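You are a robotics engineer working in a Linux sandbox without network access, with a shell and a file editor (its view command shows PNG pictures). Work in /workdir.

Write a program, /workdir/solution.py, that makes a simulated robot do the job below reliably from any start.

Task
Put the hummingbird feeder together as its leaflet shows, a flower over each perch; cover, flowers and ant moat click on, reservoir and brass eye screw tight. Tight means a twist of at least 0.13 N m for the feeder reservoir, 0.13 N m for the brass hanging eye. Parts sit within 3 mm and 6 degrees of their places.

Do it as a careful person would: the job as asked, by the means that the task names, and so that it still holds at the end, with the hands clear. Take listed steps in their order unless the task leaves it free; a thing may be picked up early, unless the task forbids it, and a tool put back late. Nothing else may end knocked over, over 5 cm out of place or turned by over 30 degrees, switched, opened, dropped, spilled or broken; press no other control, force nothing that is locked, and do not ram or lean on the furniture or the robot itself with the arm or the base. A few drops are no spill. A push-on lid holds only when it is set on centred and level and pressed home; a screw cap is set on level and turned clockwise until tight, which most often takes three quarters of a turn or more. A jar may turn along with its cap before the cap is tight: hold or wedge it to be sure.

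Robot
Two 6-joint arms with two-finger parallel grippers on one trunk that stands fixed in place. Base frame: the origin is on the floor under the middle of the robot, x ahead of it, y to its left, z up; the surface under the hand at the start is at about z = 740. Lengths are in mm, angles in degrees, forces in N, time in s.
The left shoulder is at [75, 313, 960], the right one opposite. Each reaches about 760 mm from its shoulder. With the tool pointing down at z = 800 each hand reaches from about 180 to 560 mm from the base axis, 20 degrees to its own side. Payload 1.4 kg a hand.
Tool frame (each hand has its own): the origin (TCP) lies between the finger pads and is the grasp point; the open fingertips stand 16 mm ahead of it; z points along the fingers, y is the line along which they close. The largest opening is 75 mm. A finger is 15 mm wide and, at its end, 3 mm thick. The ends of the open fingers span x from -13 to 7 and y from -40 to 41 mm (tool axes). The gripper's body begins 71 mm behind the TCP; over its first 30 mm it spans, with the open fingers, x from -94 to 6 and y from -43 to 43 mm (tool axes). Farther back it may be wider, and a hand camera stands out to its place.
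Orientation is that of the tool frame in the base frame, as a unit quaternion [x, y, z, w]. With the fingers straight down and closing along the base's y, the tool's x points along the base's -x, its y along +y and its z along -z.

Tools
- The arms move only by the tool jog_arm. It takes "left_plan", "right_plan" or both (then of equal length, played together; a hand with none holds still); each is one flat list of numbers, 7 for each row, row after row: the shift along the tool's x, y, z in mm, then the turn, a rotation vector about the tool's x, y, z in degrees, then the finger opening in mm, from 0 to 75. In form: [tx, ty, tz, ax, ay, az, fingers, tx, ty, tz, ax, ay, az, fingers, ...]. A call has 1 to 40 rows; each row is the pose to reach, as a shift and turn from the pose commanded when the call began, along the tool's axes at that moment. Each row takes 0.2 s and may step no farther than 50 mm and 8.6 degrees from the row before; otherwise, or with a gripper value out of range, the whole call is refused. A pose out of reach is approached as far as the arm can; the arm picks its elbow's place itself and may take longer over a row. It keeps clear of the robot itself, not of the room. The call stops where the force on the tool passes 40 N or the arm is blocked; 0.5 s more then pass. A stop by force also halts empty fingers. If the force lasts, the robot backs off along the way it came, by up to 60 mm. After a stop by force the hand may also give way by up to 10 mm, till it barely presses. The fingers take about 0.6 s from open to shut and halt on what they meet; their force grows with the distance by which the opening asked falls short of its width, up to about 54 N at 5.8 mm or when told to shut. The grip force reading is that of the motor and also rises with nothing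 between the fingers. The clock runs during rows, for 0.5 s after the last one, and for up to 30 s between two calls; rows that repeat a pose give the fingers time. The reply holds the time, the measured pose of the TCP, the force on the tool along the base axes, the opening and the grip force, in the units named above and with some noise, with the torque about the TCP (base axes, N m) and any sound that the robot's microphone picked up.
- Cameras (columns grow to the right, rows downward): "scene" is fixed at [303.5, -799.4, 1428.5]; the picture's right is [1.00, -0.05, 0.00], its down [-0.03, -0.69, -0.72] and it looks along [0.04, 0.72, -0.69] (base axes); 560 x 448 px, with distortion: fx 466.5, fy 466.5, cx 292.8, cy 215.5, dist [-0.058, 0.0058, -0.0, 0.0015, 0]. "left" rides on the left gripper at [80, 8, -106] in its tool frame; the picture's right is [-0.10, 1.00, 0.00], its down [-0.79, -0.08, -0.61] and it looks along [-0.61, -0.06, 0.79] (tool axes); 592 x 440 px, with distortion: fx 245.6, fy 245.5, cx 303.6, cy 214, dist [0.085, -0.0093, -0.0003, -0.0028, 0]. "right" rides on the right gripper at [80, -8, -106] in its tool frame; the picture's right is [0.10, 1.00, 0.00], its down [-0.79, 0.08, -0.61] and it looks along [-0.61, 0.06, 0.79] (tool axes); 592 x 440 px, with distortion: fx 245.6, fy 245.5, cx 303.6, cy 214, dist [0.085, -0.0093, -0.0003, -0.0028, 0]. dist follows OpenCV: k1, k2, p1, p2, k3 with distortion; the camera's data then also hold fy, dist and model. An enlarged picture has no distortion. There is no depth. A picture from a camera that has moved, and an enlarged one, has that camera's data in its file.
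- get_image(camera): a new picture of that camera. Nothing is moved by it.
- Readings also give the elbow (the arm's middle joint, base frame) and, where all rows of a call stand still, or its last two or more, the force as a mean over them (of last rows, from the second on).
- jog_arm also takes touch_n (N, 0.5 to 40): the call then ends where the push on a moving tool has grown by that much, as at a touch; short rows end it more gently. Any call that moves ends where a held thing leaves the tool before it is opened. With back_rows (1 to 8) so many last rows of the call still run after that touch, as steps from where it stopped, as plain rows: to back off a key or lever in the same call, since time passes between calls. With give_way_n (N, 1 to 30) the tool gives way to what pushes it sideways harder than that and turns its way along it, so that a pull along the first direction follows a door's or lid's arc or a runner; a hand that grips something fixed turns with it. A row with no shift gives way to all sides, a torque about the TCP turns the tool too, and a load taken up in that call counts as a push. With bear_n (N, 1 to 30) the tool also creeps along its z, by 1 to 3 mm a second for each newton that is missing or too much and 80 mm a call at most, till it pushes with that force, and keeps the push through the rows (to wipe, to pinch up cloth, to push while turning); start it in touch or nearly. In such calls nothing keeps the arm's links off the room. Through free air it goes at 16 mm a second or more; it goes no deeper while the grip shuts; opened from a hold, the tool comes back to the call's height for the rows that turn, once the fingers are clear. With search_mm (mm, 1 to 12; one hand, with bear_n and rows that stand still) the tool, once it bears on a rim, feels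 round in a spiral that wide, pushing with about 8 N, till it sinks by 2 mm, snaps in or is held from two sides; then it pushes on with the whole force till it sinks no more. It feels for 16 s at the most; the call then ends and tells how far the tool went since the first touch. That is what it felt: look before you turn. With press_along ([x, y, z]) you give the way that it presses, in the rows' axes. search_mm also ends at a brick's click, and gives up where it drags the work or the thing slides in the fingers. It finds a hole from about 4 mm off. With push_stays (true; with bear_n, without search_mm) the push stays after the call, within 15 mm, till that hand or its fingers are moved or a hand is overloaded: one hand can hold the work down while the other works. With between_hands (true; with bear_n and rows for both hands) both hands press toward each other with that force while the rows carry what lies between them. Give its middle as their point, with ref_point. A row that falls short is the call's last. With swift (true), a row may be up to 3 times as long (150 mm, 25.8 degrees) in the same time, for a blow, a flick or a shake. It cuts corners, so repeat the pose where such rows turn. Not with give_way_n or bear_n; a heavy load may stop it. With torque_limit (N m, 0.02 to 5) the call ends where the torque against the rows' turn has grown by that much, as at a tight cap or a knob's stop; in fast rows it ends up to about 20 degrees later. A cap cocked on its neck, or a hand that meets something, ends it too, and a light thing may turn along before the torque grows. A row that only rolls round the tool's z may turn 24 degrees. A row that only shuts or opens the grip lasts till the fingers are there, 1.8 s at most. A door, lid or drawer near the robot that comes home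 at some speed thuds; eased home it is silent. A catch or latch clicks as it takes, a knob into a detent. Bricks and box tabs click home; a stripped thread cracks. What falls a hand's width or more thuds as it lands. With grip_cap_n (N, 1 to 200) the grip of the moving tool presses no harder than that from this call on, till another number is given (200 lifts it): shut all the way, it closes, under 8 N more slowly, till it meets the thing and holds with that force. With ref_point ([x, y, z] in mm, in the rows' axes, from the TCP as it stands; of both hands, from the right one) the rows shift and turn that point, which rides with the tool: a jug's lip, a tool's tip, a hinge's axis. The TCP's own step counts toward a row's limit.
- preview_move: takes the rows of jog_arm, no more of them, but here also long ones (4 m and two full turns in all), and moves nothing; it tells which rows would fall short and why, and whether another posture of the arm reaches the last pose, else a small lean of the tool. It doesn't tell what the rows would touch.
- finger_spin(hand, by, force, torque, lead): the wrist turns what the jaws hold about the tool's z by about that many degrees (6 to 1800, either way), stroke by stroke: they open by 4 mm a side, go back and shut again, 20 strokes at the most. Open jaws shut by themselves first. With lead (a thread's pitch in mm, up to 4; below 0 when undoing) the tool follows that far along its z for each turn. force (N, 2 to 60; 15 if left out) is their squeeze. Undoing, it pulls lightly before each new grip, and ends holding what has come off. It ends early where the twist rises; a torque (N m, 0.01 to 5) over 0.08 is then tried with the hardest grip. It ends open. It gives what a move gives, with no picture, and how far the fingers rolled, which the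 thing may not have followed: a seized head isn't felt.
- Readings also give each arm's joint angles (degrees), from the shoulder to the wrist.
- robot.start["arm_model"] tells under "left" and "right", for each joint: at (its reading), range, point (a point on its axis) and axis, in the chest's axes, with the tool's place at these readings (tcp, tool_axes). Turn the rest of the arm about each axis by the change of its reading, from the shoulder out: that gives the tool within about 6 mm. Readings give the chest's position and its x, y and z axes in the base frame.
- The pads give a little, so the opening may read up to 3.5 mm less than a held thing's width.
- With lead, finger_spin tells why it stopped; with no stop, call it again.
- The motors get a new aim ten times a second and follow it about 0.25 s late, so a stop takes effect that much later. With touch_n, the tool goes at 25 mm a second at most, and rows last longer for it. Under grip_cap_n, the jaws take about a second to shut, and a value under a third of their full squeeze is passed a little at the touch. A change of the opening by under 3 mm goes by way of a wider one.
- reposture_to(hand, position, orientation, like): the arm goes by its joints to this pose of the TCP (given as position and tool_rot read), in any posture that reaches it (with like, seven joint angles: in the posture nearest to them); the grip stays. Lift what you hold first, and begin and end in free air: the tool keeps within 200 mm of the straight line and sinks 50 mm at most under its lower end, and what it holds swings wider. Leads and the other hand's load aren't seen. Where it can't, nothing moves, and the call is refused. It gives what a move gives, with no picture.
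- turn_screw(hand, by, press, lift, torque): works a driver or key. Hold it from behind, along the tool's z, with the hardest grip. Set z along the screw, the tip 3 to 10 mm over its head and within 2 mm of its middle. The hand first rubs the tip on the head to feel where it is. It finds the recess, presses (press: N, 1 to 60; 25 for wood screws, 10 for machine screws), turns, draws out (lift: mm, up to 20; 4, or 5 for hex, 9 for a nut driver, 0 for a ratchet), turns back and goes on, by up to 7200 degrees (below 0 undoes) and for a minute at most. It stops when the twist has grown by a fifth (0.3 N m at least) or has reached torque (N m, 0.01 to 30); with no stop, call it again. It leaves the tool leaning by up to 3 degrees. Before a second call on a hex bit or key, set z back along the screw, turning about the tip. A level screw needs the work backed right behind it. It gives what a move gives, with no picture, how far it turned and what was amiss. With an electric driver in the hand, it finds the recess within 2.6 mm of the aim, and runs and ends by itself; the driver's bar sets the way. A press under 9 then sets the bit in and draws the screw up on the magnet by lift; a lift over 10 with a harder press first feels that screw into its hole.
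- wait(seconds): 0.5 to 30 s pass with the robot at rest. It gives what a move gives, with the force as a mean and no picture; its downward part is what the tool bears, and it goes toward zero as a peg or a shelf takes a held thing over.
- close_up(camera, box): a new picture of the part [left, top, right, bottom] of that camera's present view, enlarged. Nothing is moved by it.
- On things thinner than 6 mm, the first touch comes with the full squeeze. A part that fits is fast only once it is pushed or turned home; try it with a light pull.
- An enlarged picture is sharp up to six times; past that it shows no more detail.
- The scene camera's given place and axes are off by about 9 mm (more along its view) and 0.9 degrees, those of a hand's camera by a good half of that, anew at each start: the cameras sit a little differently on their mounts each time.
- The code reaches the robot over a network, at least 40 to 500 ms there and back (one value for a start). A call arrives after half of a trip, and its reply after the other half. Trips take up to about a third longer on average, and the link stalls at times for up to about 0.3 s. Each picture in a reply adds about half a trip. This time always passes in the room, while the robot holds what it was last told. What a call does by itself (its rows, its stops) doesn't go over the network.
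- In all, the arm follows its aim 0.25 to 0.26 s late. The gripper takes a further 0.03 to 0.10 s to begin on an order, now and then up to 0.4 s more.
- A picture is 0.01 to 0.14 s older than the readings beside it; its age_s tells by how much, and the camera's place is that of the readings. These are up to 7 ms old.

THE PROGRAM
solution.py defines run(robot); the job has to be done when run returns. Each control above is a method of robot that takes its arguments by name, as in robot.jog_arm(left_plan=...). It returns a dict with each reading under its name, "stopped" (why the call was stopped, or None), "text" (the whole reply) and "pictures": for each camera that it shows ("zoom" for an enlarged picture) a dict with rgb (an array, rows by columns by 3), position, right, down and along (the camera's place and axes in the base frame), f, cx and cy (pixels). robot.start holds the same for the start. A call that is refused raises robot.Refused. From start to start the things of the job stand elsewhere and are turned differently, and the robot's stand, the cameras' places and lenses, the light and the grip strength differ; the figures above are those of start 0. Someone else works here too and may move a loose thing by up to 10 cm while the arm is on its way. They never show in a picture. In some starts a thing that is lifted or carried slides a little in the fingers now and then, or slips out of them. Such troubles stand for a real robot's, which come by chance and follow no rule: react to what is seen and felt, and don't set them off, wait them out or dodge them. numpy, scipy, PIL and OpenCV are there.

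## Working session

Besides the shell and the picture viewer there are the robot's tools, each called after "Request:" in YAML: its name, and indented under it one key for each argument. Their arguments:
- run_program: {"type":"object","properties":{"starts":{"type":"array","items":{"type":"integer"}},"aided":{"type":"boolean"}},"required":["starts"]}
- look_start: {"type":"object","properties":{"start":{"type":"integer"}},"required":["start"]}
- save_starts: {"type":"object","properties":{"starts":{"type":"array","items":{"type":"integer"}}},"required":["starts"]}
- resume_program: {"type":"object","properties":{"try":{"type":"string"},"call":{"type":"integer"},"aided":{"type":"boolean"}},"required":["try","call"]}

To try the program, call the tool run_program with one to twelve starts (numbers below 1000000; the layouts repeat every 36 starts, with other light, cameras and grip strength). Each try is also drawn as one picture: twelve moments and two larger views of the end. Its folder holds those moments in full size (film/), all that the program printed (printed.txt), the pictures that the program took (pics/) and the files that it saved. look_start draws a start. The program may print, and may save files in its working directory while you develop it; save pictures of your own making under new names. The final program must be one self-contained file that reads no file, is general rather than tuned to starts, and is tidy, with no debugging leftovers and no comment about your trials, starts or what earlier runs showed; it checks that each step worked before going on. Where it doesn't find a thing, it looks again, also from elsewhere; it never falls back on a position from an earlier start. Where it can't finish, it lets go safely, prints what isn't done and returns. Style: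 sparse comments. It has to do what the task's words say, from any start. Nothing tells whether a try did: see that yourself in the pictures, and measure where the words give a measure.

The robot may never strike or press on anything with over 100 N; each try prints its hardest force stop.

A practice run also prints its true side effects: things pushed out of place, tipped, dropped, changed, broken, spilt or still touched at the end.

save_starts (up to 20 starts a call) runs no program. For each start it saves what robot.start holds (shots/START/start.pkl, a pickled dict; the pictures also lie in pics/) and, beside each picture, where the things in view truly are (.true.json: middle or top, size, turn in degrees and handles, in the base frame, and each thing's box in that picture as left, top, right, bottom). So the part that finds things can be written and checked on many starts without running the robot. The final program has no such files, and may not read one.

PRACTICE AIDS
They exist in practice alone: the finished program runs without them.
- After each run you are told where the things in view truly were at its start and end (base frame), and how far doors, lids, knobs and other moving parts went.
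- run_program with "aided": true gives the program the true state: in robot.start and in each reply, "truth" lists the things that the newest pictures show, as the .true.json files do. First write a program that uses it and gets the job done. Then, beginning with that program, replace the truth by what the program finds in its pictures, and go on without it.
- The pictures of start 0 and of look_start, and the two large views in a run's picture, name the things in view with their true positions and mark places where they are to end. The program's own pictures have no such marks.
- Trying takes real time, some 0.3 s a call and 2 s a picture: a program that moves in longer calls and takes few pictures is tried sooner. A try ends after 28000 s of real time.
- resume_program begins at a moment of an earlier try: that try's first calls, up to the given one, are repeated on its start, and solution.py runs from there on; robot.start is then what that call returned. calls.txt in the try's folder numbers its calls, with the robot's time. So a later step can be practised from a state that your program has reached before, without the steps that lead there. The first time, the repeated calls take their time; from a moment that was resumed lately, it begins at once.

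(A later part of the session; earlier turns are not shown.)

```bash
cd /workdir; cat src/j_cell.py src/k_hands.py
```

```text
# ---------------------------------------------------------------- looking

# The places of the tool from which an arm surveys its half of the table: x, y and lean.
SURVEY = ((400, 300, 5), (260, 440, 0), (500, 440, 20), (500, 170, 20), (260, 150, 0))


class Cell:
    """The robot and what it knows of the things on the table."""

    def __init__(self, robot):
        self.robot = robot
        self.arms = [Arm(self.call, hand, robot.start) for hand in HANDS]
        self.base, self.table = Thing("base", pose(p=(0, 0, -TABLE))), None
        self.things = [Thing("robot", pose(p=(0, 0, TABLE))), self.base]
        self.stays, self.blanks, self.working = [], [], None
        self.snaps = self.popped = self.surveys = 0

    def loose(self, *kinds):
        return [thing for thing in self.things if thing.kind in kinds and thing.parent is None]

    def fitted(self, *kinds):
        return [thing for thing in self.things if thing.kind in kinds and thing.parent is not None]

    def call(self, name, **arguments):
        try:
            reply = getattr(self.robot, name)(**arguments)
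        except self.robot.Refused as refusal:
            raise Trouble("%s was refused: %s" % (name, refusal))
        DEV.log(name, arguments, reply)  # dev
        for sound in re.findall("snap|pop", str(reply.get("heard"))):
            self.snaps += sound == "snap"
            self.popped = max(self.popped + (1 if sound == "pop" else -1), 0)
        for arm in self.arms if "left_position" in reply else ():
            arm.read(reply)
            if arm.load is not None and arm.width < min(arm.held_width - 2.5, 0.7 * arm.held_width):
                part, arm.load, arm.lost = arm.load, None, True
                part.put(raised(part.T, TABLE - part.T[2, 3]))
                raise Trouble("the %s slipped out of the fingers" % part.kind)
        return reply

    def travel(self, arm, T):
        """Takes an arm to a pose through free air, once the other is out of the way."""
        if self.working not in (None, arm):
            self.park(self.working)
        self.working = arm
        goal, spare = arm.angles(T)
        if spare < 1.5:
            raise Trouble("out of the %s arm's reach" % arm.hand)
        for q in route(arm, goal, self.things):
            arm.jump(q)

    def park(self, arm):
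        options = [(k, arm, [pose(DOWN, (x, y * arm.side, 990))]) for k, (x, y) in enumerate(((280, 480), (190, 560)))]
        self.travel(arm, easiest(options, 75, self.things, 25)[1][0])
        self.working = None

    def visit(self, arms, point, distance, turn=0.0):
        """Brings a camera to rest at a distance from a point."""
        arm, T = viewpoint(arms, point, distance, self.things, turn)
        self.travel(arm, T)
        arm.rest(3, 75)
        return arm

    def close_up(self, arm, thing, spare):
        """An enlarged picture of a part, with the other parts nearby noted as hiding it."""
        view = arm.close_up(apply(thing.T, thing.shape.shell), spare)
        self.screen(view, thing)
        return view

    def others(self, thing):
        """All things but this one; the base and its cover count as one."""
        return [other for other in self.things if other is not thing
                and not ({thing.kind, other.kind} == {"base", "cover"} and thing.root is other.root)]

    def screen(self, view, thing):
        for other in self.others(thing):
            if other.shape and norm(other.middle - thing.middle) < 230:
                view.hide(other.shape, other.T, 1.5)

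    def sight(self, arm, thing, reach=4.0):
        """Corrects the place of a part that is about where it is believed to be; otherwise looks around for it."""
        view = self.close_up(arm, thing, 8 + reach)
        found = fit([view], thing.shape, thing.T, reach, (8, 8, 3, 1.5, 1.5, 8))
        DEV.fit(view, thing.shape, thing.T, found, thing.kind)  # dev
        if found.score < 0.6:
            return self.locate(arm, thing, 45)
        self.note(view, thing, found)
        return view

    def locate(self, arm, thing, spare):
        """Finds anew how a loose part lies, within spare of where it is believed to be."""
        view, shape = self.close_up(arm, thing, spare), thing.shape
        valid = unhidden(view, [other for other in self.others(thing) if other.root is not thing])
        rivals = [other for other in self.loose(*SHAPES) if other.shape.colour == shape.colour]
        guesses = []
        for blob in blobs(view, shape.colour, valid):
            matches = match_blob(view, blob, valid, shape, resting_poses(thing.kind))
            by_rest = {round(T[2, 3]): (overlap, T, blob) for overlap, T in matches[::-1] if overlap > 0.3}
            guesses += [(overlap, T, blob) for overlap, T, blob in by_rest.values()
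                        if min(rivals, key=lambda other: norm(other.middle - apply(T, shape.middle))) is thing]
        results = []
        for _, T, blob in sorted(guesses, key=lambda guess: -guess[0])[:4]:
            found = fit([view], shape, T, 3 + shape.radius / 9, (12, 12, 2 + shape.radius / 5, 5, 5, 10), 9)
            drawn = (view.silhouette(shape, found.T) > 0) & valid
            overlap = (drawn & blob).sum() / (drawn | blob).sum()
            DEV.say("  guess", "%.2f z %.1f -> score %.2f overlap %.2f" % (_, T[2, 3] - TABLE, found.score, overlap))  # dev
            results.append((found.score * min(1, found.shown / 0.3) + overlap, found))
        worth, found = max(results, key=lambda result: result[0], default=(0, Fit(thing.T)))
        DEV.fit(view, shape, thing.T, found, "locate " + thing.kind)  # dev
        if worth < 1.05:
            self.blanks.append(Thing(thing.kind, thing.T))
            raise Trouble("the %s is not where it was" % thing.kind)
        if thing.kind == "cover":
            found.T = turned_to_holes(view, found.T)
        found.T = nearest_turn(thing.kind, found.T, thing.T)
        thing.stay = thing.stay if self.table is None else None
        self.note(view, thing, found)
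        return view

    def note(self, view, thing, found):
        """Takes a fit as a part's place and, if it stands level, learns the arm's errors from it."""
        level = thing.kind != "perch" and found.T[2, 2] > 0.975
        if level and thing.kind in ("base", "cover", "moat") and found.score > 0.75 and found.shown > 0.4:
            if thing.stay is None:
                thing.stay = Stay(thing.kind, found.T)
                self.stays = self.stays[:1] + self.stays[1:][-14:] + [thing.stay]
            thing.stay.add(view, found)
            calibrate(self.arms, self.stays, 3 if self.table is None else 1)
            before, view.T = view.T, view.arm.camera(view.bent)
            found.T = view.T @ inv(before) @ found.T
        rest = levelled(found.T) if level else found.T
        low = apply(rest, thing.shape.shell)[:, 2].min() - TABLE
        propped = any(other.distance(thing.middle) < 16 for other in self.loose("board", "stand"))
        on_table = thing is self.base or abs(low) < 4 and not propped
        thing.put(found.blend(raised(rest, -low), (99, 99, 0.6 if on_table else 99, *[0.25 if level else 9] * 2, 99)))
        thing.examined = True

    def examine(self, thing):
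        """Goes to look at a loose part and at those right beside it."""
        arm = self.visit(self.arms, thing.middle, 150 + 1.2 * thing.shape.radius, 50 * (len(thing.failures) % 3 - 1)
                         * bool(thing.failures))
        self.locate(arm, thing, 40)
        for other in self.loose(*SHAPES):
            if not other.examined and thing.distance(other.middle) < other.shape.radius + 30:
                with contextlib.suppress(Trouble):
                    self.locate(arm, other, 25)
        return arm

    def tour(self):
        """Pictures of the whole table; each tour takes them from other places than the last."""
        views, aside = [], (0, 1, -1)[self.surveys % 3]
        self.surveys += 1
        for arm in sorted(self.arms, key=lambda arm: arm is not self.working):
            for x, y, lean in SURVEY:
                T = pose(rot_y(-lean) @ rot_z(25 * aside) @ DOWN, (x, y * arm.side - 35 * aside, 980))
                if room([T], 75, self.things) > 20 and arm.angles(T)[1] > 2:
                    self.travel(arm, T)
                    arm.rest(2, 75)
                    if arm.mount is arm.given_mount:
                        find_mount(arm)
                    views.append(arm.picture())
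        return views

    def find_base(self, views):
        base, guesses = self.base, []
        for view in views:
            valid = unhidden(view, self.loose("leaflet"))
            for blob in blobs(view, "red", valid):
                for overlap, T in match_blob(view, blob, valid, base.shape, resting_poses("base"))[:1]:
                    if overlap > 0.45:
                        found = fit([view], base.shape, T, 14, (25, 25, 25, 6, 6, 10))
                        guesses.append((overlap * found.score ** 2 * found.shown ** 0.5, T))
        DEV.say("base guesses", [(round(w, 2), T[:2, 3].round()) for w, T in sorted(guesses, key=lambda g: -g[0])])  # dev
        for _, T in sorted(guesses, key=lambda guess: -guess[0])[:3]:
            base.put(nearest_turn("base", T, base.T))
            base.stay = None
            with contextlib.suppress(Trouble):
                arm = self.visit(self.arms, base.middle, 300)
                self.locate(arm, base, 50)
                return arm
        raise Trouble("the base is not to be seen")

    def tune(self):
        """Learns the errors of both arms by looking at the base from several sides."""
        for arm in sorted(self.arms, key=lambda arm: arm is not self.working):
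            for distance, turn in ((240, 80), (240, -80), (320, 20), (210, 0)):
                with contextlib.suppress(Trouble):
                    self.locate(self.visit([arm], self.base.middle, distance, turn), self.base, 40)
            DEV.say("errors", arm.hand, arm.errors)  # dev

    def find_loose(self, views, kinds, table):
        """Replaces the loose parts of these kinds, and the furniture, by what the views show."""
        self.things = [thing for thing in self.things if thing.kind == "robot" or thing.root is self.base] + table.things
        found = detect(views, kinds, self.things, table)
        for kind in kinds:
            ranked = [(weight * 0.3 ** sum(blank.kind == kind and norm(blank.middle - thing.middle) < 25
                                           for blank in self.blanks), thing) for weight, thing in found if thing.kind == kind]
            ranked.sort(key=lambda entry: -entry[0])
            DEV.say("found", kind, [(round(w, 2), t.middle.round()) for w, t in ranked[:COUNTS[kind] + 1]])  # dev
            self.things += [thing for _, thing in ranked[:COUNTS[kind] - len(self.fitted(kind))]]

    def survey(self):
        """Finds everything anew."""
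        if self.surveys == 0:
            for arm in self.arms:
                arm.balance = colour_balance(arm.lens)
                self.park(arm)
        views = self.tour()
        self.find_loose(views, ["reservoir"], Table(views))
        arm = self.find_base(views)
        if self.table is None:
            self.tune()
        else:
            self.audit(arm)
        for view in views:
            view.T = view.arm.camera(view.bent)
        self.table = Table(views)
        self.find_loose(views, [kind for kind in ORDER if len(self.fitted(kind)) < COUNTS[kind]], self.table)
        DEV.survey(self)  # dev

    def shows(self, view, part):
        """Whether a part is seen at its place; None if that is hidden."""
        view.unhide()
        self.screen(view, part)
        shown, alike = presence(view, part.shape, part.T, view.open)
        DEV.say("  shows", part.kind, "%.2f %.2f" % (shown, alike))  # dev
        return None if shown < 0.15 else alike > (0.25 if part.kind == "reservoir" else 0.55)

    def audit(self, arm):
        """Looks which seats of the feeder are taken, and corrects what is believed."""
        view = arm.close_up(apply(self.base.T, np.vstack([circle(110, 20), circle(30, 225)])))
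        for kind in ("perch", "flower", "reservoir", "moat", "eye"):
            for parent, seat in itertools.product([self.base] if kind == "perch" else self.fitted(SEATS[kind][0]),
                                                  SEATS[kind][1]):
                known = [part for part in self.fitted(kind) if norm((part.pose - seat)[:2, 3]) < 9]
                part = known[0] if known else Thing(kind, seat)
                part.parent = parent
                seen = self.shows(view, part)
                if seen and not known and kind in ("perch", "flower"):
                    self.things.append(part)
                if seen is False and known:
                    self.things = [thing for thing in self.things if not thing.rides_on(part)]

    def measure_cover(self, arm):
        """Finds how far the cover is turned on the base, by its flowers or else its holes."""
        cover, flowers = self.fitted("cover")[0], self.fitted("flower")
        view = self.sight(arm, self.base)
        view.unhide()
        for part in self.fitted("reservoir", "moat", "eye"):
            view.hide(part.shape, part.T, 1.5)
        if flowers:
            turns = np.arange(-45, 45, 0.5)
            match = np.array([sum(np.prod(presence(view, flower.shape, cover.T @ pose(rot_z(turn)) @ flower.pose, view.open))
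                                  for flower in flowers) for turn in turns])
            peak = np.clip(match - 0.6 * match.max(), 0, None) @ np.exp(4j * np.radians(turns))
            turn = np.degrees(np.angle(peak)) / 4
        else:
            found = fit([view], cover.shape, turned_to_holes(view, cover.T), 1.5, (0.3, 0.3, 0.3, 0.2, 0.2, 2))
            DEV.fit(view, cover.shape, cover.T, found, "holes")  # dev
            turn = gap(cover.T, found.T)[5]
        self.seat_cover(cover, wrap(heading(cover.pose[:, 0]) + turn, 90))
        DEV.say("cover turn %.1f" % heading(cover.pose[:, 0]))  # dev
        return heading(cover.pose[:, 0])

    def seat_cover(self, cover, turn):
        cover.parent, cover.hand, cover.pose = self.base, None, SEATS["cover"][1][0] @ pose(rot_z(turn))
        self.base.shape = joined([(SHAPES["base"], np.eye(4)), (cover.shape, cover.pose)])
# ---------------------------------------------------------------- handling

class Hands(Cell):
    """Taking, carrying and setting down."""

    def check_hold(self, arm):
        """Finds how the load sits in the fingers, also if it has slid or swung."""
        part = arm.load
        view = self.close_up(arm, part, 14)
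        view.T = arm.eye
        best = fit([view], part.shape, part.pose, 3, (2, 1, 1.5, 2, 4, 2))
        if best.score < 0.75:
            starts = [pose(rot_y(turn), (x, 0, z)) @ part.pose for turn, x, z in (
                (0, 0, 0), (14, 0, 0), (-14, 0, 0), (28, 0, 0), (-28, 0, 0), (0, 5, 0), (0, -5, 0), (0, 0, 5), (0, 0, 10))]
            if part.kind in ("base", "flower"):
                starts += [part.pose @ pose(rot_z(turn)) for turn in (-16, -8, 8, 16, 30)]
            other = max((fit([view], part.shape, T, 5, (4, 1, 4, 2, 8, 4)) for T in starts), key=lambda found: found.score)
            DEV.say("  hold %.2f, other %.2f" % (best.score, other.score))  # dev
            best = other if other.score > max(best.score + 0.08, 0.62) else best
        if part.kind == "cover":
            best.T = turned_to_holes(view, best.T)
        DEV.fit(view, part.shape, part.pose, best, "held " + part.kind)  # dev
        if best.score > 0.52:
            part.pose = best.T
        return best.score > 0.52

    def take(self, part, plan):
        """From just behind a grasp, closes on a part and lifts it."""
        arm, grasp = plan.arm, plan.grasp
        part.failures.append((arm, part.T @ grasp.T))
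        arm.glide(backed(part.T @ grasp.T, 14), rest=1)
        arm.settle(backed(part.T @ grasp.T, 14), 2.0, tries=2)
        at = part.T @ grasp.T
        self.sight(arm, part)
        if norm(gap(at, part.T @ grasp.T)) > 8:
            self.withdraw(arm)
            return False
        at = part.T @ grasp.T
        arm.glide(at, 8)
        arm.settle(at, 1.2, tries=3, rise=1.0)
        DEV.say("at grasp", gap(arm.T, at))  # dev
        DEV.fit(self.close_up(arm, part, 14), part.shape, part.T, Fit(part.T), "at", True)  # dev
        arm.grip(0)
        DEV.say("gripped %.1f of %.1f" % (arm.width, grasp.width))  # dev
        part.examined, part.stay = False, None
        if abs(arm.width + 0.8 - grasp.width) > 3.5 or arm.width < 1.5:
            arm.grip(plan.opening)
            self.withdraw(arm)
            return False
        part.put(part.T, hand=arm)
        part.pose[1, 3] -= apply(part.pose, grasp.T[:3, 3])[1]
        arm.load, arm.held_width = part, arm.width
        arm.glide(self.above(arm, arm.T, 45), 15, rest=1)
        if self.check_hold(arm):
            return True
        arm.glide(raised(at, 4), 8, rest=1)
        self.let_go(arm, 14)
        self.withdraw(arm)
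        return False

    def above(self, arm, T, height):
        """The pose raised by as much of a height as the arm can reach."""
        poses = np.array([raised(T, by) for by in np.linspace(height, 0, 9)])
        return poses[np.argmax(arm.angles(poses)[1] > 3)]

    def withdraw(self, arm):
        arm.glide(way_out(arm, arm.T, max(arm.width, 0), self.things), 15, rest=1)

    def let_go(self, arm, extra=10):
        """Opens the fingers, with no push left in the arm."""
        part = arm.load
        arm.push(0, (0, 0, 0), 2)
        if part is not None:
            part.put(part.T)
        arm.load = None
        arm.grip(arm.width + extra)

    def set_down(self, arm, goal):
        part = arm.load
        self.travel(arm, self.above(arm, goal @ inv(part.pose), 35))
        arm.rest(2)
        self.check_hold(arm)
        there = goal @ inv(part.pose)
        arm.glide(raised(there, 6), 10, rest=1)
        arm.settle(raised(there, 6), 2.0, tries=2)
        arm.glide(raised(arm.T, there[2, 3] - arm.T[2, 3] - 2), 2.5, rest=1)
        DEV.say("set down", part.kind, goal[:2, 3].round(), gap(goal, part.T), arm.force)  # dev
        self.let_go(arm, 14)
        part.failures, part.examined, part.stay = [], False, None
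        self.withdraw(arm)

    def stops(self, part, every_rest=False, taboo=()):
        taboo = list(taboo) + [self.base.T] * (part is not self.base)
        return stopovers(part, free_spots(self.table, part, self.things, taboo), every_rest)

    def plan(self, part, goals):
        """The next move that brings a part toward one of its goals, and the stops if it ends at one."""
        best, via = choose(self.arms, part, goals, self.things), None
        for every_rest in (False, True):
            if best is None or best.cost > DETOUR + 2 and not every_rest:
                stops, falls = self.stops(part, every_rest)
                costs = remaining_costs(self.arms, part, stops, falls, goals, self.things)
                detour = choose(self.arms, part, stops, self.things, costs, best.cost if best else np.inf)
                if detour is not None:
                    best, via = detour, (stops, 2 * costs)
        if best is None:
            self.blanks.append(Thing(part.kind, part.T))
            raise Stuck("no way was found to take the %s" % part.kind)
        DEV.plan(part, best, via)  # dev
        return best, via

    def fetch(self, part, goals):
        """Takes a part, by way of the table if need be. Returns the arm and the goal that it is held for."""
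        for _ in range(7):
            if not part.examined:
                self.examine(part)
            plan, via = self.plan(part, goals)
            arm, planned = plan.arm, part.T
            self.travel(arm, backed(planned @ plan.grasp.T, 55))
            arm.rest(3, plan.opening)
            self.sight(arm, part)
            change = gap(planned @ plan.grasp.T, part.T @ plan.grasp.T)
            if norm(change[:3]) > 12 or norm(change[3:]) > 15 or strain(arm, (part.T @ plan.grasp.T)[None]) == np.inf:
                continue
            if self.take(part, plan):
                goal = None if via else best_goal(arm, goals, self.things)
                if goal is not None:
                    return arm, goal
                self.set_aside(arm, via)
        raise Trouble("the %s could not be taken" % part.kind)

    def set_aside(self, arm, via=None):
        """Sets the load down on the table, at one of the stops given if it can."""
        part = arm.load
        goal = best_goal(arm, via[0], self.things, via[1]) if via else None
        for every_rest in (False, True):
            if goal is None:
                stops = self.stops(part, every_rest)[0]
                goal = best_goal(arm, stops, self.things, norm(stops[:, :3, 3] - part.middle, axis=1) / 150)
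        if goal is None:
            raise Trouble("there is no place for the %s" % part.kind)
        self.set_down(arm, goal)

    def move_base(self, period, cost_of, unease=0.0):
        """Brings the base to the place that costs least, clearing that first.

        Its turn there matters up to a period. To stay costs unease more.
        """
        base, places = self.base, work_places(self.table, self.base, self.things, range(0, period, max(15, period // 12)))
        costs = cost_of(np.array([T for T, _, _ in places])) + [crowding for _, crowding, _ in places]
        costs[0] += unease
        for k in np.argsort(costs)[:25]:
            T, _, blocking = places[k]
            if k == 0 or costs[k] == np.inf:
                break
            goals = np.array([T @ pose(rot_z(a)) for a in range(0, 360, period)])
            if choose(self.arms, base, goals, [thing for thing in self.things if thing not in blocking], 0.0):
                DEV.say("move base", T[:2, 3], "%.1f for %.1f" % (costs[k], costs[0]), [b.kind for b in blocking])  # dev
                for part in blocking:
                    self.set_down(*self.fetch(part, self.stops(part, taboo=[T])[0]))
                self.set_down(*self.fetch(base, goals))
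                self.examine(base)
                return
        DEV.say("base stays %.1f" % costs[0])  # dev
```

```bash
cd /workdir; cat src/l_job.py
```

```text
# ---------------------------------------------------------------- the job

# How deep a part must sink to have found its hole, and the pushes that may take it home.
FITS = {"cover": (4, (5, 10, 16)), "perch": (4, (2,)), "flower": (2.5, (6, 12, 18, 25)), "gasket": (0, ()),
        "reservoir": (3, (5,)), "moat": (2.5, (6, 12, 18)), "eye": (1.5, (4,))}
# Per thread: its pitch, the turn it takes at least, the push and the twist that tighten it, the opening between strokes.
THREADS = {"reservoir": (3.4, 540, 14, 0.2, 75), "eye": (1.1, 780, 12, 0.18, 58)}
# Where a fingertip may press a part that clicks on.
PRESS_SPOTS = {"cover": (44, 12.5), "moat": (25, 34), "flower": (0, 18)}


def about(axis, angle, T, pitch=0.0):
    """T screwed about the z of a pose."""
    return axis @ pose(rot_z(angle), (0, 0, pitch * angle / 360)) @ inv(axis) @ T


class Job(Hands):
    """The steps of the leaflet."""

    stuck, patience = False, 12

    def sight_seat(self, arm, parent, reach):
        """Sights the base and, far above it, the moat as well."""
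        self.sight(arm, self.base, reach)
        if parent.kind == "moat":
            view = self.close_up(arm, parent, 10)
            found = fit([view], parent.shape, parent.T, 3, (3, 3, 0.7, 0.5, 0.5, 1))
            DEV.fit(view, parent.shape, parent.T, found, "top")  # dev
            if found.score > 0.6:
                parent.put(shifted(parent.T, (found.T - parent.T)[:3, 3] * (1, 1, 0)), parent.parent)

    def enter(self, arm, parent, seat):
        """Starts the load into its hole. After a miss it lifts a little and lands on the likeliest spot left."""
        part, entry, deep = arm.load, ENTRY[arm.load.kind], FITS[arm.load.kind][0]
        foot = np.array([0, 0, part.shape.shell[:, 2].min()])

        def hand_at(height, aside=(0, 0)):
            return shifted(parent.T @ seat, (*aside, height)) @ inv(part.pose)

        def tip():
            return apply(part.pose, foot)

        def offset():
            return apply(part.T, foot) - apply(parent.T @ seat, foot)

        self.travel(arm, self.above(arm, hand_at(entry + 6), 26))
        arm.rest(2)
        if not self.check_hold(arm):
            raise Trouble("the %s is not seen in the fingers" % part.kind)
        self.sight(arm, self.base)
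        arm.glide(hand_at(entry + 5), 10, rest=1)
        arm.settle(hand_at(entry + 4.5), 1.5, tip(), tries=3)
        ray = apply(part.T, foot) - (arm.T @ arm.eye)[:3, 3]
        spots, misses = np.array(list(itertools.product(np.arange(-5, 5.1, 0.25), repeat=2))), []
        along, across = (spots @ rot_z(heading(ray))[:2, :2]).T
        for attempt in range(12):
            if attempt % 3 == 2:
                self.check_hold(arm)
            self.sight_seat(arm, parent, 3)
            chance = np.exp(-along ** 2 / 2.4 - across ** 2 / 0.9) + 0.03 * np.exp(-norm(spots, axis=1) ** 2 / 12)
            for miss in misses:
                chance *= 1 - 0.9 * np.exp(-norm(spots - miss, axis=1) ** 4)
            aside = spots[np.argmax(cv2.GaussianBlur(chance.reshape(41, 41), (0, 0), 2.5))]
            arm.settle(hand_at(entry, aside), 0.35, tip(), tries=4, rise=0)
            self.base.stay = None
            DEV.path = [offset()]  # dev
            for _ in range(4):
                landed = offset()
                if landed[2] > entry:
                    arm.dip(landed[2] - entry + 1.5, apply(part.T, foot))
                else:
                    arm.glide(raised(arm.T, min(entry - deep - 2 - landed[2], -2)), 2, rest=1)
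                DEV.path.append(offset())  # dev
                if offset()[2] < entry - deep + 0.5 or offset()[2] > landed[2] - 0.7:
                    break
            DEV.say("peck", part.kind, aside, "ray %.0f" % heading(ray), *DEV.path, "F", arm.force)  # dev
            if offset()[2] < entry - deep + 0.5 or not deep:
                return
            early = offset()[2] + 0.4 - entry
            misses.append(landed[:2])
            # The height of the first touch tells how far along the camera's ray the part was misjudged.
            if attempt == 0 and abs(early) < 3.5:
                error = early * np.r_[0.8 * ray[:2] / -ray[2], -1]
                part.put(shifted(part.T, error), hand=arm)
                misses = [landed[:2] + error[:2]]
            rim = max(offset()[2], entry)
            for _ in range(3):
                if offset()[2] < rim + 1.5:
                    arm.dip(offset()[2] - rim - 3, apply(part.T, foot))
        raise Trouble("the %s did not find its hole" % part.kind)

    def free_seats(self, kind):
        return [seat for seat in SEATS[kind][1] if all(norm((part.pose - seat)[:2, 3]) > 9 for part in self.fitted(kind))]

    def fit_part(self, kind):
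        """Takes a loose part of a kind, puts it on a free seat and checks that it sits there."""
        if not self.loose(kind):
            raise Trouble("no loose %s is in sight" % kind)
        part = min(self.loose(kind), key=lambda part: norm(part.middle - self.base.middle))
        parent = next(thing for thing in self.things if thing.kind == SEATS[kind][0])
        seats = [seat @ pose(rot_z(a)) for seat in self.free_seats(kind) for a in range(0, 360, TURN_STEPS[kind])]
        early = ENTRY[kind] * (kind == "gasket")
        DEV.say("=====", kind)  # dev
        arm, goal = self.fetch(part, raised(parent.T @ np.array(seats), early))
        seat = min(seats, key=lambda seat: norm(gap(parent.T @ seat, goal)))
        snaps = self.snaps
        self.enter(arm, parent, seat)
        tip = part.pose[:3, 3]
        if kind not in THREADS and kind != "gasket":
            arm.glide(raised(arm.T, (parent.T @ seat - part.T)[2, 3] - 1), 3, rest=1)
        for force in FITS[kind][1]:
            if self.snaps == snaps:
                arm.push(force, tip)
                DEV.say("push", force, gap(parent.T @ seat, part.T), arm.force, self.snaps - snaps)  # dev
        arm.load = None
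        part.parent, part.hand, part.pose = parent, None, seat
        part.firm = kind in ("perch", "gasket") or kind in PRESS_SPOTS and self.snaps > snaps
        if kind in THREADS:
            return self.tighten(part, arm)
        if kind == "cover":
            self.seat_cover(part, 0)
        self.let_go(arm, {"cover": 20, "moat": 18}.get(kind, 10))
        self.withdraw(arm)
        self.check_fit(arm, part)

    def check_fit(self, arm, part):
        arm.rest(1, 75)
        if part.kind == "cover":
            self.measure_cover(arm)
        else:
            self.sight(arm, self.base)
        view = self.close_up(arm, part, 10)
        found = fit([view], part.shape, part.T, 3, (3, 3, 3, 5, 5, 5))
        DEV.fit(view, part.shape, part.T, found, "seated " + part.kind)  # dev
        if self.shows(view, part) is False and part.kind != "gasket":
            self.things.remove(part)
            raise Trouble("the %s is not on its seat" % part.kind)

    def press(self, part):
        """Presses a part with the shut fingertips; tells whether it clicked."""
        radius, height = PRESS_SPOTS[part.kind]
        spots = [pose(rot_z(a)) @ pose(rot_y(lean) @ rot_z(yaw) @ DOWN, (radius, 0, height)) @ pose(p=(0, 0, -16))
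                 for a in range(45, 360, 90) for lean in range(0, 41, 10) for yaw in range(0, 360, 30)]
        poses = part.T @ np.array(spots)
        options = [(cost, arm, [backed(T, 6), backed(T, 40)])
                   for arm in self.arms for cost, T in zip(working_strain(arm, poses, 40), poses)]
        arm, (near, far) = easiest(options, 2, self.things, 3)
        spot, snaps, tip = inv(part.T) @ backed(near, -6), self.snaps, (0, 0, 16)
        self.travel(arm, far)
        arm.rest(2, 40)
        self.sight(arm, self.base)
        arm.grip(0)
        arm.glide(backed(part.T @ spot, 6), 12, rest=1)
        arm.settle(backed(part.T @ spot, 6), 1.5, tip, tries=2)
        arm.glide(backed(part.T @ spot, -2), 2.5, rest=1)
        for force in (6, 12, 20):
            if self.snaps == snaps:
                arm.push(force, tip)
        DEV.say("pressed", part.kind, gap(part.T @ spot, arm.T), arm.force, self.snaps - snaps)  # dev
        arm.push(0, tip, 2)
        arm.glide(backed(arm.T, 40), 15, rest=1)
        self.base.stay, part.firm = None, True
        return self.snaps > snaps

    def secure(self):
        """Presses home whatever was heard to come loose."""
        for part in self.fitted("cover") + self.fitted("moat") + self.fitted("flower"):
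            if self.popped:
                self.press(part)
        self.popped = 0

    def span(self, arm, axis, T):
        """How far an arm can turn clockwise about an axis from a pose."""
        poses = np.array([about(axis, -a, T) for a in range(0, 271, 10)])
        others = [thing for thing in self.things if thing.root is not self.base]
        fair = (arm.angles(poses)[1] > 4) & (np.abs(np.diff(arm.angles(poses[[0, *range(28)]])[0][:, 5])) < 40)
        count = np.argmin(np.r_[fair, False])
        while count > 1 and room(poses[:count:2], 60, others) < 12:
            count -= 2
        return 10 * (count - 1)

    def regrip(self, part, arm):
        """Takes a threaded part from above, as far back as the wrist goes. Without an arm at it, one comes first."""
        holds = [grasp for grasp in grasps(part.kind) if grasp.lean == -10 and not grasp.cost]
        span, hand, grasp = max(((self.span(hand, part.T, part.T @ grasp.T), hand, grasp)
                                 for hand in ([arm] if arm else self.arms) for grasp in holds), key=lambda entry: entry[0])
        if span < 30:
            raise Trouble("no hand can turn the %s here" % part.kind)
        opening, there, swung = THREADS[part.kind][4], part.T @ grasp.T, False
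        if arm:
            now = arm.T
            turn = (heading(there[:, 1]) - heading(now[:, 1])) % 360
            for by in (turn, turn - 360):
                way = [between(about(part.T, by * k, now), about(part.T, by * (k - 1), there), k)
                       for k in np.linspace(0, 1, int(abs(by) / 8) + 8)[1:]]
                q, spare = arm.angles(np.array(way))
                if not swung and spare.min() > 2 and np.abs(np.diff(q, axis=0)).max() < 30:
                    swung = arm.follow(way, rest=1)
            if not swung:
                self.withdraw(arm)
        if not swung:
            self.travel(hand, way_out(hand, there, opening, self.things))
            hand.rest(3, opening)
            self.sight(hand, self.base)
            hand.glide(part.T @ grasp.T, 12, rest=1)
        self.sight_seat(hand, part.parent, 3)
        hand.settle(part.T @ grasp.T, 1.0, tries=3)
        hand.grip(0)
        DEV.say("regrip", part.kind, "span", span, "width %.1f of %.1f" % (hand.width, grasp.width), bool(swung))  # dev
        if abs(hand.width + 0.8 - grasp.width) > 4:
            raise Trouble("the %s is not between the fingers" % part.kind)
        return hand

    def stroke(self, arm, part, most, pace):
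        """Bears down on a threaded part and turns it clockwise; tells how far, and whether the twist stopped it."""
        pitch, _, force, twist, _ = THREADS[part.kind]
        axis, tip = part.T, apply(inv(arm.T), part.T[:3, 3])
        arm.push(force, tip)
        start = arm.T
        angles = np.arange(pace, min(self.span(arm, axis, start), most) + 1, pace)
        stopped = len(angles) and arm.follow([about(axis, -a, start, pitch) for a in angles], rest=1, force=force,
                                             tip=tip, torque_limit=twist)["stopped"]
        turned = (heading(start[:, 1]) - heading(arm.T[:, 1]) + 30) % 360 - 30
        DEV.say("stroke", part.kind, "%.0f of %s" % (turned, angles[-1:]), bool(stopped), arm.force, arm.torque)  # dev
        part.pose = part.pose @ pose(rot_z(-turned))
        part.turned += turned
        self.base.stay = None
        return turned, bool(stopped)

    def straighten_cover(self, arm, part):
        """While the cover is loose, turns it back by the part in the fingers; tells how far it had slipped."""
        slipped = turn = self.measure_cover(arm)
        for _ in range(4):
            if abs(turn) > 1.5:
                start, axis = arm.T, part.T
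                arm.follow([about(axis, -a, start) for a in np.linspace(0, turn, int(abs(turn) / 3) + 3)[1:]], rest=2)
                self.base.stay = None
                turn = self.measure_cover(arm)
        return abs(slipped)

    def tighten(self, part, arm=None):
        """Screws a part home stroke by stroke, until the twist stops the hand twice in a row."""
        arm = arm or self.regrip(part, None)
        for _ in range(16):
            if self.stroke(arm, part, 270, 5)[1] and part.turned > THREADS[part.kind][1]:
                turned, stopped = self.stroke(arm, part, 30, 3)
                part.firm = stopped and turned < 15
            arm.push(0, (0, 0, 0), 2)
            held = part.T
            if self.popped:
                self.straighten_cover(arm, part)
            else:
                self.sight(arm, self.base, 8)
                part.put(pose(held[:3, :3], part.T[:3, 3]), part.parent)
            arm.grip(THREADS[part.kind][4])
            DEV.say("turned %.0f" % part.turned, part.firm)  # dev
            DEV.save(self)  # dev
            if part.firm or self.popped:
                self.withdraw(arm)
                return
            arm = self.regrip(part, arm)
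        raise Trouble("the %s does not come tight" % part.kind)

    def undone(self):
        """The kinds of parts that are not all firmly in place, in the leaflet's order."""
        return [kind for kind in ORDER if sum(part.firm for part in self.fitted(kind)) < COUNTS[kind]]

    def arrange(self, kind):
        """Moves the feeder if the next parts are better fitted with it elsewhere."""
        early, late = self.loose("cover", "perch", "flower"), self.loose("gasket", "reservoir", "moat", "eye")
        seats, unease, self.stuck = self.free_seats("perch"), 15 * self.stuck, False
        if kind not in ("cover", "perch", "flower"):
            self.move_base(15, lambda poses: screwing_costs(self.arms, poses, late))
        elif unease or not self.fitted("cover"):
            self.move_base(90 if len(seats) in (0, 4) else 360, lambda poses: trimming_costs(self.arms, poses, early, seats)
                           + np.minimum(screwing_costs(self.arms, poses, late), DETOUR + 4), unease)

    def step(self):
        """Does the next thing that is to be done."""
        if self.popped:
            return self.secure()
        kind = self.undone()[0]
        self.arrange(kind)
        for part in self.fitted(kind):
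            if not part.firm:
                return self.tighten(part) if kind in THREADS else self.press(part)
        self.fit_part(kind)

    def clear_hands(self):
        """Sets down what is held, opens the fingers and takes the arm away."""
        arm = self.working
        if arm is not None:
            if arm.load is not None:
                arm.push(0, (0, 0, 0), 2)
                arm.glide(self.above(arm, arm.T, 30), 10)
                self.set_aside(arm)
            else:
                if arm.opening < 2:
                    self.let_go(arm, 18)
                self.withdraw(arm)
            self.park(arm)

    def assemble(self):
        troubles, known = 0, False
        while troubles < self.patience:
            try:
                if not known:
                    self.clear_hands()
                    self.survey()
                    known = True
                while self.popped or self.undone():
                    self.step()
                    DEV.save(self)  # dev
                self.audit(self.visit(self.arms, apply(self.base.T, (0, 0, 60)), 330))
                if not self.undone():
                    break
            except Trouble as trouble:
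                print("Starting over from a new look:", trouble)
                DEV.trouble(self, trouble)  # dev
                troubles, known, self.stuck = troubles + 1, False, isinstance(trouble, Stuck)
        with contextlib.suppress(Trouble):
            self.clear_hands()
        print("Not done: " + ", ".join(self.undone()) if self.undone() else "The feeder is assembled.")


def run(robot):
    Job(robot).assemble()
```

View /workdir/tmp/m.png

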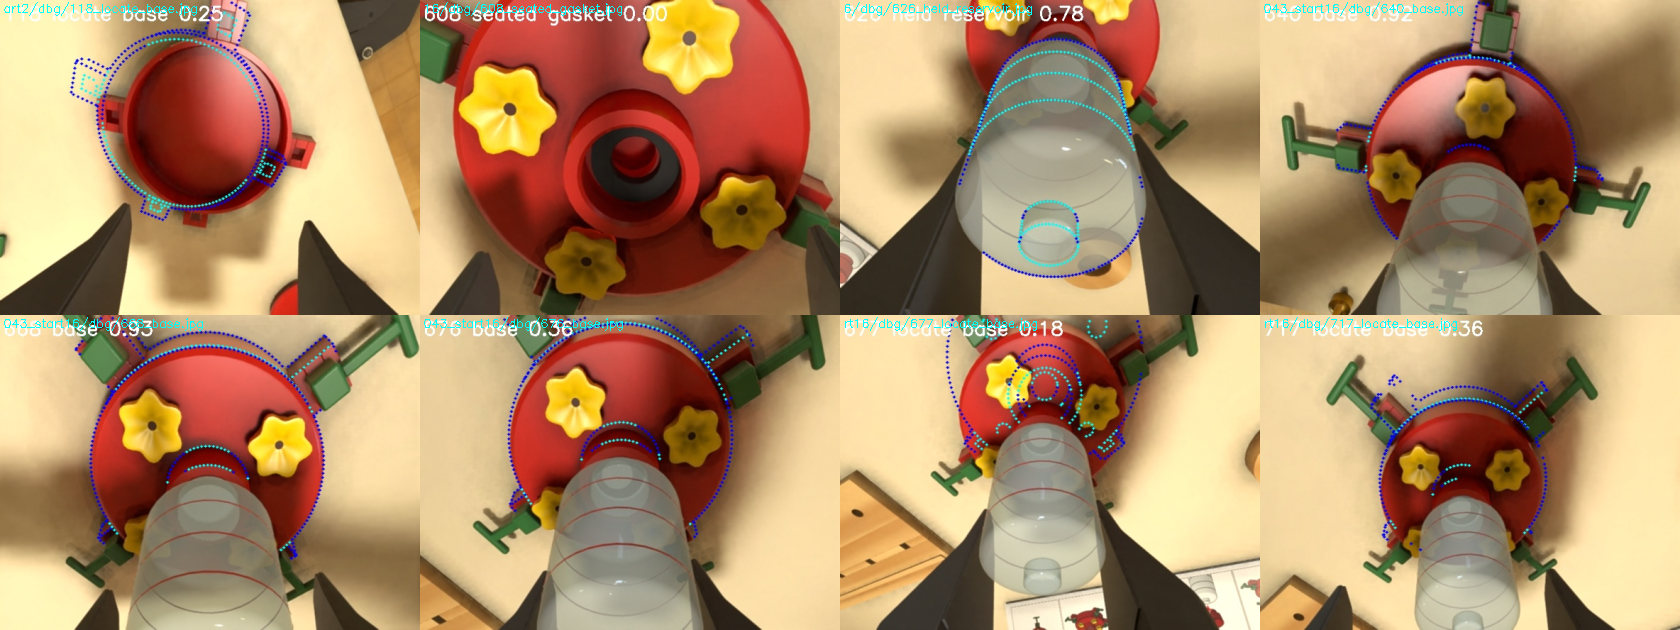

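```bash
cd /workdir; cat src/b_mesh.py; cat exp/show.py exp/ed.py
```

```text
# ---------------------------------------------------------------- shapes

def lathe(profile, n=48, lobes=0):
    """A solid of revolution from (radius, height[, lobe depth]) points, listed outside upward."""
    a = np.arange(n) * 2 * np.pi / n
    V, F = [], []
    for point in profile:
        r = max(point[0], 0.01) + (point[2] * np.cos(lobes * a) if len(point) > 2 else 0)
        V.append(np.c_[r * np.cos(a), r * np.sin(a), np.full(n, point[1])])
    i, j = np.arange(n), (np.arange(n) + 1) % n
    for k in range(0, n * (len(profile) - 1), n):
        F += [np.c_[k + i, k + j, k + n + j], np.c_[k + i, k + n + j, k + n + i]]
    return np.vstack(V), np.vstack(F)


def hull(points):
    V = np.asarray(points, float)
    shell = ConvexHull(V)
    F = shell.simplices.copy()
    flip = np.sum(np.cross(V[F[:, 1]] - V[F[:, 0]], V[F[:, 2]] - V[F[:, 0]]) * shell.equations[:, :3], 1) < 0
    F[flip] = F[flip, ::-1]
    return V, F


def box(xs, ys, zs, r=0.0):
    """A box whose edges are rounded with radius r."""
    signs = np.array(list(itertools.product((-1, 1), repeat=3)), float)
    span = np.array([xs, ys, zs], float)
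    core = span.mean(1) + signs * ((span[:, 1] - span[:, 0]) / 2 - r)
    if r == 0:
        return core, hull(signs)[1]
    octant = unit(np.array([d for d in itertools.product((0, 1, 2), repeat=3) if max(d) == 2], float) + 0.02)
    bulge = signs[:, None] * octant
    return (core[:, None] + r * bulge).reshape(-1, 3), hull((signs[:, None] + 0.3 * bulge).reshape(-1, 3))[1]


def arc(r, z, radius, start, end, n=4):
    return [(r + radius * np.cos(a), z + radius * np.sin(a)) for a in np.radians(np.linspace(start, end, n))]


def circle(r, z, x=0.0, n=32):
    a = np.arange(n) * 2 * np.pi / n
    return np.c_[x + r * np.cos(a), r * np.sin(a), np.full(n, z)]


def placed(piece, T):
    return apply(T, piece[0]), piece[1]


class Shape:
    """Triangles with their edges, and closed lines that are drawn on them."""

    def __init__(self, colour, pieces, lines=(), creases=True):
        self.colour, self.pieces, self.lines = colour, pieces, lines
        starts = np.cumsum([0] + [len(v) for v, _ in pieces])
        V = np.vstack([v for v, _ in pieces])
        self.F = F = np.vstack([f + s for (_, f), s in zip(pieces, starts)])
        self.N = unit(np.cross(V[F[:, 1]] - V[F[:, 0]], V[F[:, 2]] - V[F[:, 0]]))
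        halves = np.sort(np.vstack([F[:, [0, 1]], F[:, [1, 2]], F[:, [2, 0]]]), 1)
        order = np.lexsort(halves.T)
        halves, face = halves[order], order % len(F)
        twin = np.flatnonzero((halves[1:] == halves[:-1]).all(1))
        self.E, self.sides = halves[twin], np.c_[face[twin], face[twin + 1]]
        self.sharp = np.sum(self.N[self.sides[:, 0]] * self.N[self.sides[:, 1]], 1) < 0.75
        self.creases = creases
        self.L = np.zeros((0, 2), int)
        for line in lines:
            i = len(V) + np.arange(len(line))
            V, self.L = np.vstack([V, line]), np.vstack([self.L, np.c_[i, np.roll(i, -1)]])
        self.V = V
        self.shell = V[ConvexHull(V).vertices]
        self.middle = (V.min(0) + V.max(0)) / 2
        self.radius = norm(V - self.middle, axis=1).max()

    def screen(self, T):
        """Per facing triangle, the map from a point in the camera's frame to its three weights."""
        A, B, C = apply(T, self.V)[self.F].transpose(1, 0, 2)
        M = np.stack([np.cross(B, C), np.cross(C, A), np.cross(A, B)])
        det = np.sum(A * M[0], 1)
        facing = det < -1e-6
        return (M[:, facing] / det[facing, None]).astype(np.float32)

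    def edges(self, T, spacing):
        """Points on the edges that may show from a camera at the origin, with their directions."""
        V, N = apply(T, self.V), self.N @ T[:3, :3].T
        facing = -np.sum(N * unit(V[self.F[:, 0]]), 1)[self.sides]
        front = facing > 0
        rim = front[:, 0] != front[:, 1]
        pick = np.flatnonzero(rim | (self.sharp & front[:, 0] & self.creases))
        E = np.vstack([self.E[pick], self.L])
        a, b = V[E[:, 0]], V[E[:, 1]]
        across = unit(np.cross(a, b))
        outward = N[self.sides[pick, np.argmin(facing[pick], 1)]] + 0.1 * N[self.sides[pick]].sum(1)
        smooth = np.flatnonzero(~self.sharp[pick])
        across[:len(pick)] *= np.sign(np.sum(across[:len(pick)] * outward, 1))[:, None]
        across[smooth] = unit(N[self.sides[pick[smooth]]].sum(1))
        length = np.r_[0, np.cumsum(norm(unit(b) - unit(a), axis=1))]
        at = np.arange(spacing / 2, length[-1], spacing)
        k = np.searchsorted(length, at) - 1
        t = ((at - length[k]) / (length[k + 1] - length[k]))[:, None]
        grazing = self.sharp & (front & (facing < 0.3)).any(1)
        kinds = np.vstack([np.c_[rim, grazing, rim & False][pick], np.tile([False, False, True], (len(self.L), 1))])
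        return a[k] * (1 - t) + b[k] * t, across[k], kinds[k].T, (E[k], t)


def covered(screen, points, margin=None):
    """Which points lie behind a screen's triangles; with no margin, anywhere on a ray through them."""
    p = points.astype(np.float32)
    a, b, c = (p @ m.T for m in screen)
    hit = (a >= 0) & (b >= 0) & (c >= 0)
    if margin is not None:
        hit &= a + b + c > (1 + margin / norm(p, axis=1))[:, None]
    return hit.any(1)


def joined(members):
    """One shape from (shape, pose) pairs of one colour."""
    return Shape(members[0][0].colour, [placed(piece, T) for shape, T in members for piece in shape.pieces],
                 [apply(T, line) for shape, T in members for line in shape.lines])


import sys,re
# show.py run from to [pattern-to-drop]
d=sys.argv[1]; a=int(sys.argv[2]); b=int(sys.argv[3]); drop=sys.argv[4] if len(sys.argv)>4 else 'guess|found|fit locate|mount|errors'
for l in open('/workdir/runs/%s/say.txt'%d):
    m=re.match(r'\[(\d+) ',l)
    if m and a<=int(m.group(1))<=b and not re.search(drop,l):
        l=re.sub(r'^\[(\d+) \d+s \d+c\]',r'\1',l.rstrip()); l=l.replace('np.float64','').replace('array','').replace('score ','').replace('shown ','')
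        l=re.sub(r'(?<=\d\.\d)\d(?=[^\[]*\])','',l); l=re.sub(r' +',' ',l).replace('[ ','[').replace(' ]',']')
        print(l[:200])
def sub(f,a,b,n=1):
    f='/workdir/'+f if not f.startswith('/') else f
    s=open(f).read(); assert s.count(a)>=1,('missing',f,a); assert n==0 or s.count(a)==n,('count',s.count(a),a); open(f,'w').write(s.replace(a,b))
def cut(f,a,b,new):
    """replaces from the start of a up to (not including) b"""
    f='/workdir/'+f; s=open(f).read(); i=s.index(a); j=s.index(b,i+1) if b else len(s); open(f,'w').write(s[:i]+new+s[j:])
```

```bash
cd /workdir; python3 exp/show.py 043_start6 560 800 'guess|found|mount|errors|fit at|route' | cut -c1-170 | head -90
```

```text
575 fit locate base 0.89 0.81 [-0. 5.7 -0.1 -0.1 -0.2 3.7]
576 shows perch 0.74 0.75
576 shows perch 0.80 0.82
576 shows perch 0.61 0.70
576 shows perch 0.85 0.85
576 shows flower 0.72 0.02
576 shows flower 0.75 0.00
576 shows flower 0.75 0.00
576 shows flower 0.75 1.00
576 shows reservoir 0.99 0.13
576 ===== flower
579 fit locate flower 0.92 1.00 [1.6 1.4 1.0 0.4 0.9 -0.0]
579 plan flower [290. -125. 751.] tilt 0 cost 1.5 right lean -10 w 27 open 49 tool 10 > 10
582 fit flower 0.89 1.00 [0.0 -0.2 0.3 -0.0 0.2 0.2]
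585 fit flower 0.81 1.00 [-0.1 0.2 -0.1 -0.0 0.0 0.1]
588 at grasp [0.4 0.0 -0.6 0.0 -0.2 -0.0]
590 gripped 24.5 of 27.0
592 fit held flower 0.87 0.76 [1.2 1.2 0.5 -1.6 0.0 0.2]
595 fit held flower 0.87 0.76 [0.2 -0.1 -0.0 0.2 -0.2 -0.2]
596 fit base 0.77 0.63 [0.2 0.7 -0.7 0.0 0.3 0.3]
598 fit base 0.74 0.63 [0.5 -0.7 -0.1 -0. 1.2 -0.1]
601 peck flower [0. 0.] ray 18 [1.0 0.6 12.0] [1.3 0.4 8.7] [1.0 0.3 8.0] F [0.3 -0.2 4.5]
605 fit base 0.76 0.66 [-0.4 -0.4 0.2 0.0 0.7 0.0]
609 peck flower [-0.5 -0.2] ray 18 [1.7 0.9 14.7] [-0.6 -0.1 8.1] [-1.0 -0.3 7.4] F [-1.1 -0.2 2.7]
613 fit held flower 0.86 0.71 [0.5 -0.2 -0.2 0.3 0.9 0.1]
614 fit base 0.74 0.65 [0.8 0.4 0.1 0.1 0.7 -0.1]
617 peck flower [0.2 -0.5] ray 18 [2.3 0.5 13.5] [0.5 -0.3 8.6] [0.7 -0.2 8.4] F [-0.3 0.2 5.1]
621 fit base 0.75 0.67 [-0.1 -0.3 0.3 0.0 0.7 0.0]
628 peck flower [-1.5 -0.5] ray 18 [-2.5 -0.9 12.9] [-4.5 -1.9 8.5] [-3.3 -1.4 7.7] [-3.3 -1.4 7.4] F [0. -0.7 2.2]
632 fit base 0.75 0.66 [-0.5 -0.1 0.1 -0.0 0.6 -0.0]
639 peck flower [-1.5 -0.5] ray 18 [0.0 0.1 13.6] [-1.9 -0.8 8.6] [-2.1 -0.8 7.7] [-2.1 -0.9 7.3] F [0.7 0.1 2.3]
642 fit held flower 0.88 0.73 [0.1 -0.1 -0.3 0.0 0.3 -0.1]
643 fit base 0.74 0.65 [0.7 0.3 0.2 0.0 0.6 -0.0]
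649 peck flower [-0.2 0.7] ray 18 [4.2 2.9 14.1] [2.4 2.0 8.9] [2.2 1.9 8.7] F [-0.6 0.1 3.3]
653 fit base 0.74 0.66 [-0.5 0.1 0.0 0.1 0.7 0.0]
659 peck flower [-0.2 0.7] ray 18 [0.3 0.9 10.4] [0.1 0.8 8.9] [0.2 0.8 8.8] F [-0.2 -1.3 4.6]
663 fit base 0.73 0.66 [-0.3 -0.0 0.3 0.0 0.6 0.0]
667 peck flower [-1.2 0.2] ray 18 [-1.0 0.3 10.0] [-2.1 -0.1 8.0] [-2.2 -0.2 7.6] F [-0.3 0.2 2.7]
671 fit held flower 0.80 0.75 [0.0 -0.0 -0.1 0.1 -0.1 -0.1]
672 fit base 0.73 0.66 [0.5 0.8 0.1 0.0 0.7 -0.3]
678 peck flower [-0.5 -1.2] ray 18 [3.1 -0.7 14.7] [0.9 -1.8 9.1] [0.8 -1.8 8.8] F [-1.3 -0.4 2.7]
682 fit base 0.72 0.64 [0.0 -0.3 0.3 0. 0.6 -0.]
686 peck flower [-0.7 -1.] ray 18 [-0.2 -0.8 10.1] [0.1 -0.6 8.9] [0.4 -0.5 8.6] F [-0.6 -0.2 4.1]
690 fit base 0.72 0.64 [-0.5 0.0 0.2 0.0 0.6 0.1]
696 peck flower [2. 0.2] ray 18 [1.7 0.0 9.9] [1.5 -0.0 9.0] [1.4 -0.0 9.] F [-1.3 0. 2.7]
700 fit held flower 0.89 0.71 [0.1 0.0 -0.1 -0.0 0.2 0.0]
701 fit base 0.72 0.67 [-0.5 -0.1 0.0 0.0 0.6 0.0]
709 peck flower [-1. 0.7] ray 18 [-1.0 0.6 13.5] [-3.0 -0.3 9.1] [-3.3 -0.4 8.2] [-3.2 -0.4 7.1] [-3.3 -0.4 6.4] F [1.5 -0.5 3.5]
711 push 6 [-3.5 -0.6 4.7 0.6 -0.1 -0.1] [0.5 0.9 6.7] 0
712 HEARD snap
712 push 12 [-4.0 -0.9 -0.6 0.5 0.1 -0.1] [1. -0.1 13.] 1
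717 fit base 0.74 0.79 [-0.8 1.0 -0.3 -0.0 0.5 -0.2]
718 fit seated flower 0.96 0.91 [-2.3 -0.7 1.5 0.6 -0.5 0.3]
718 shows flower 0.75 0.95
718 ===== flower
721 fit locate flower 0.69 0.32 [97.6 -9.8 23.0 178.3 3.4 2.2]
757 fit locate base 0.77 0.81 [0.4 -6.5 -0.2 -0.2 0.0 2.3]
758 shows perch 0.68 0.68
758 shows perch 0.78 0.85
758 shows perch 0.78 0.77
758 shows perch 0.85 0.81
758 shows flower 0.67 0.04
758 shows flower 0.75 0.00
758 shows flower 0.75 1.00
758 shows flower 0.75 1.00
758 shows reservoir 0.97 0.44
758 move base [290. 50.] 12.3 for 29.9 []
758 plan base [493. -123. 767.] tilt 0 cost 1.3 right lean -10 w 42 open 64 tool 10 > 10
761 fit base 0.87 0.79 [1.7 -1.0 0.5 -0.0 -0.1 -0.1]
764 fit base 0.86 0.80 [0.1 -0.4 -0.4 -0.1 -0.0 0.0]
768 at grasp [0.6 0.3 -0.7 -0.0 0.1 0.1]
770 gripped 39.9 of 42.0
772 fit held base 0.85 0.71 [0.5 0.4 0.5 0.0 0.2 0.2]
775 fit held base 0.84 0.72 [-0.2 0.1 0.1 -0.2 0. -0.1]
779 set down base [290. 50.] [-1.7 -2.6 -1.2 -0.2 0.1 -0.3] [1. -0.1 5.1]
786 fit locate base 0.92 0.76 [5.0 0.5 0.1 0.2 -0.7 0.3]
786 ===== flower
790 fit locate flower 0.59 1.00 [17.3 -0.4 4.0 86.7 -5.0 -153.6]
790 plan flower [686. -418. 749.] tilt 58 cost 9.8 right lean 10 w 27 open 49 tool 48 > 10
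793 fit flower 0.67 1.00 [-3.0 4.2 1.5 -0.0 -0.4 9.7]
795 fit flower 0.48 1.00 [-3.0 -0.1 -0.2 -0.3 -0.4 3.8]
796 fit locate flower 0.00 0.00 [0. 0. 0. 0. 0. 0.]
796 TROUBLE the flower is not where it was locate:112 < sight:86 < take:34 < fetch:125 < fit_part:104 < step:287
798 end
```

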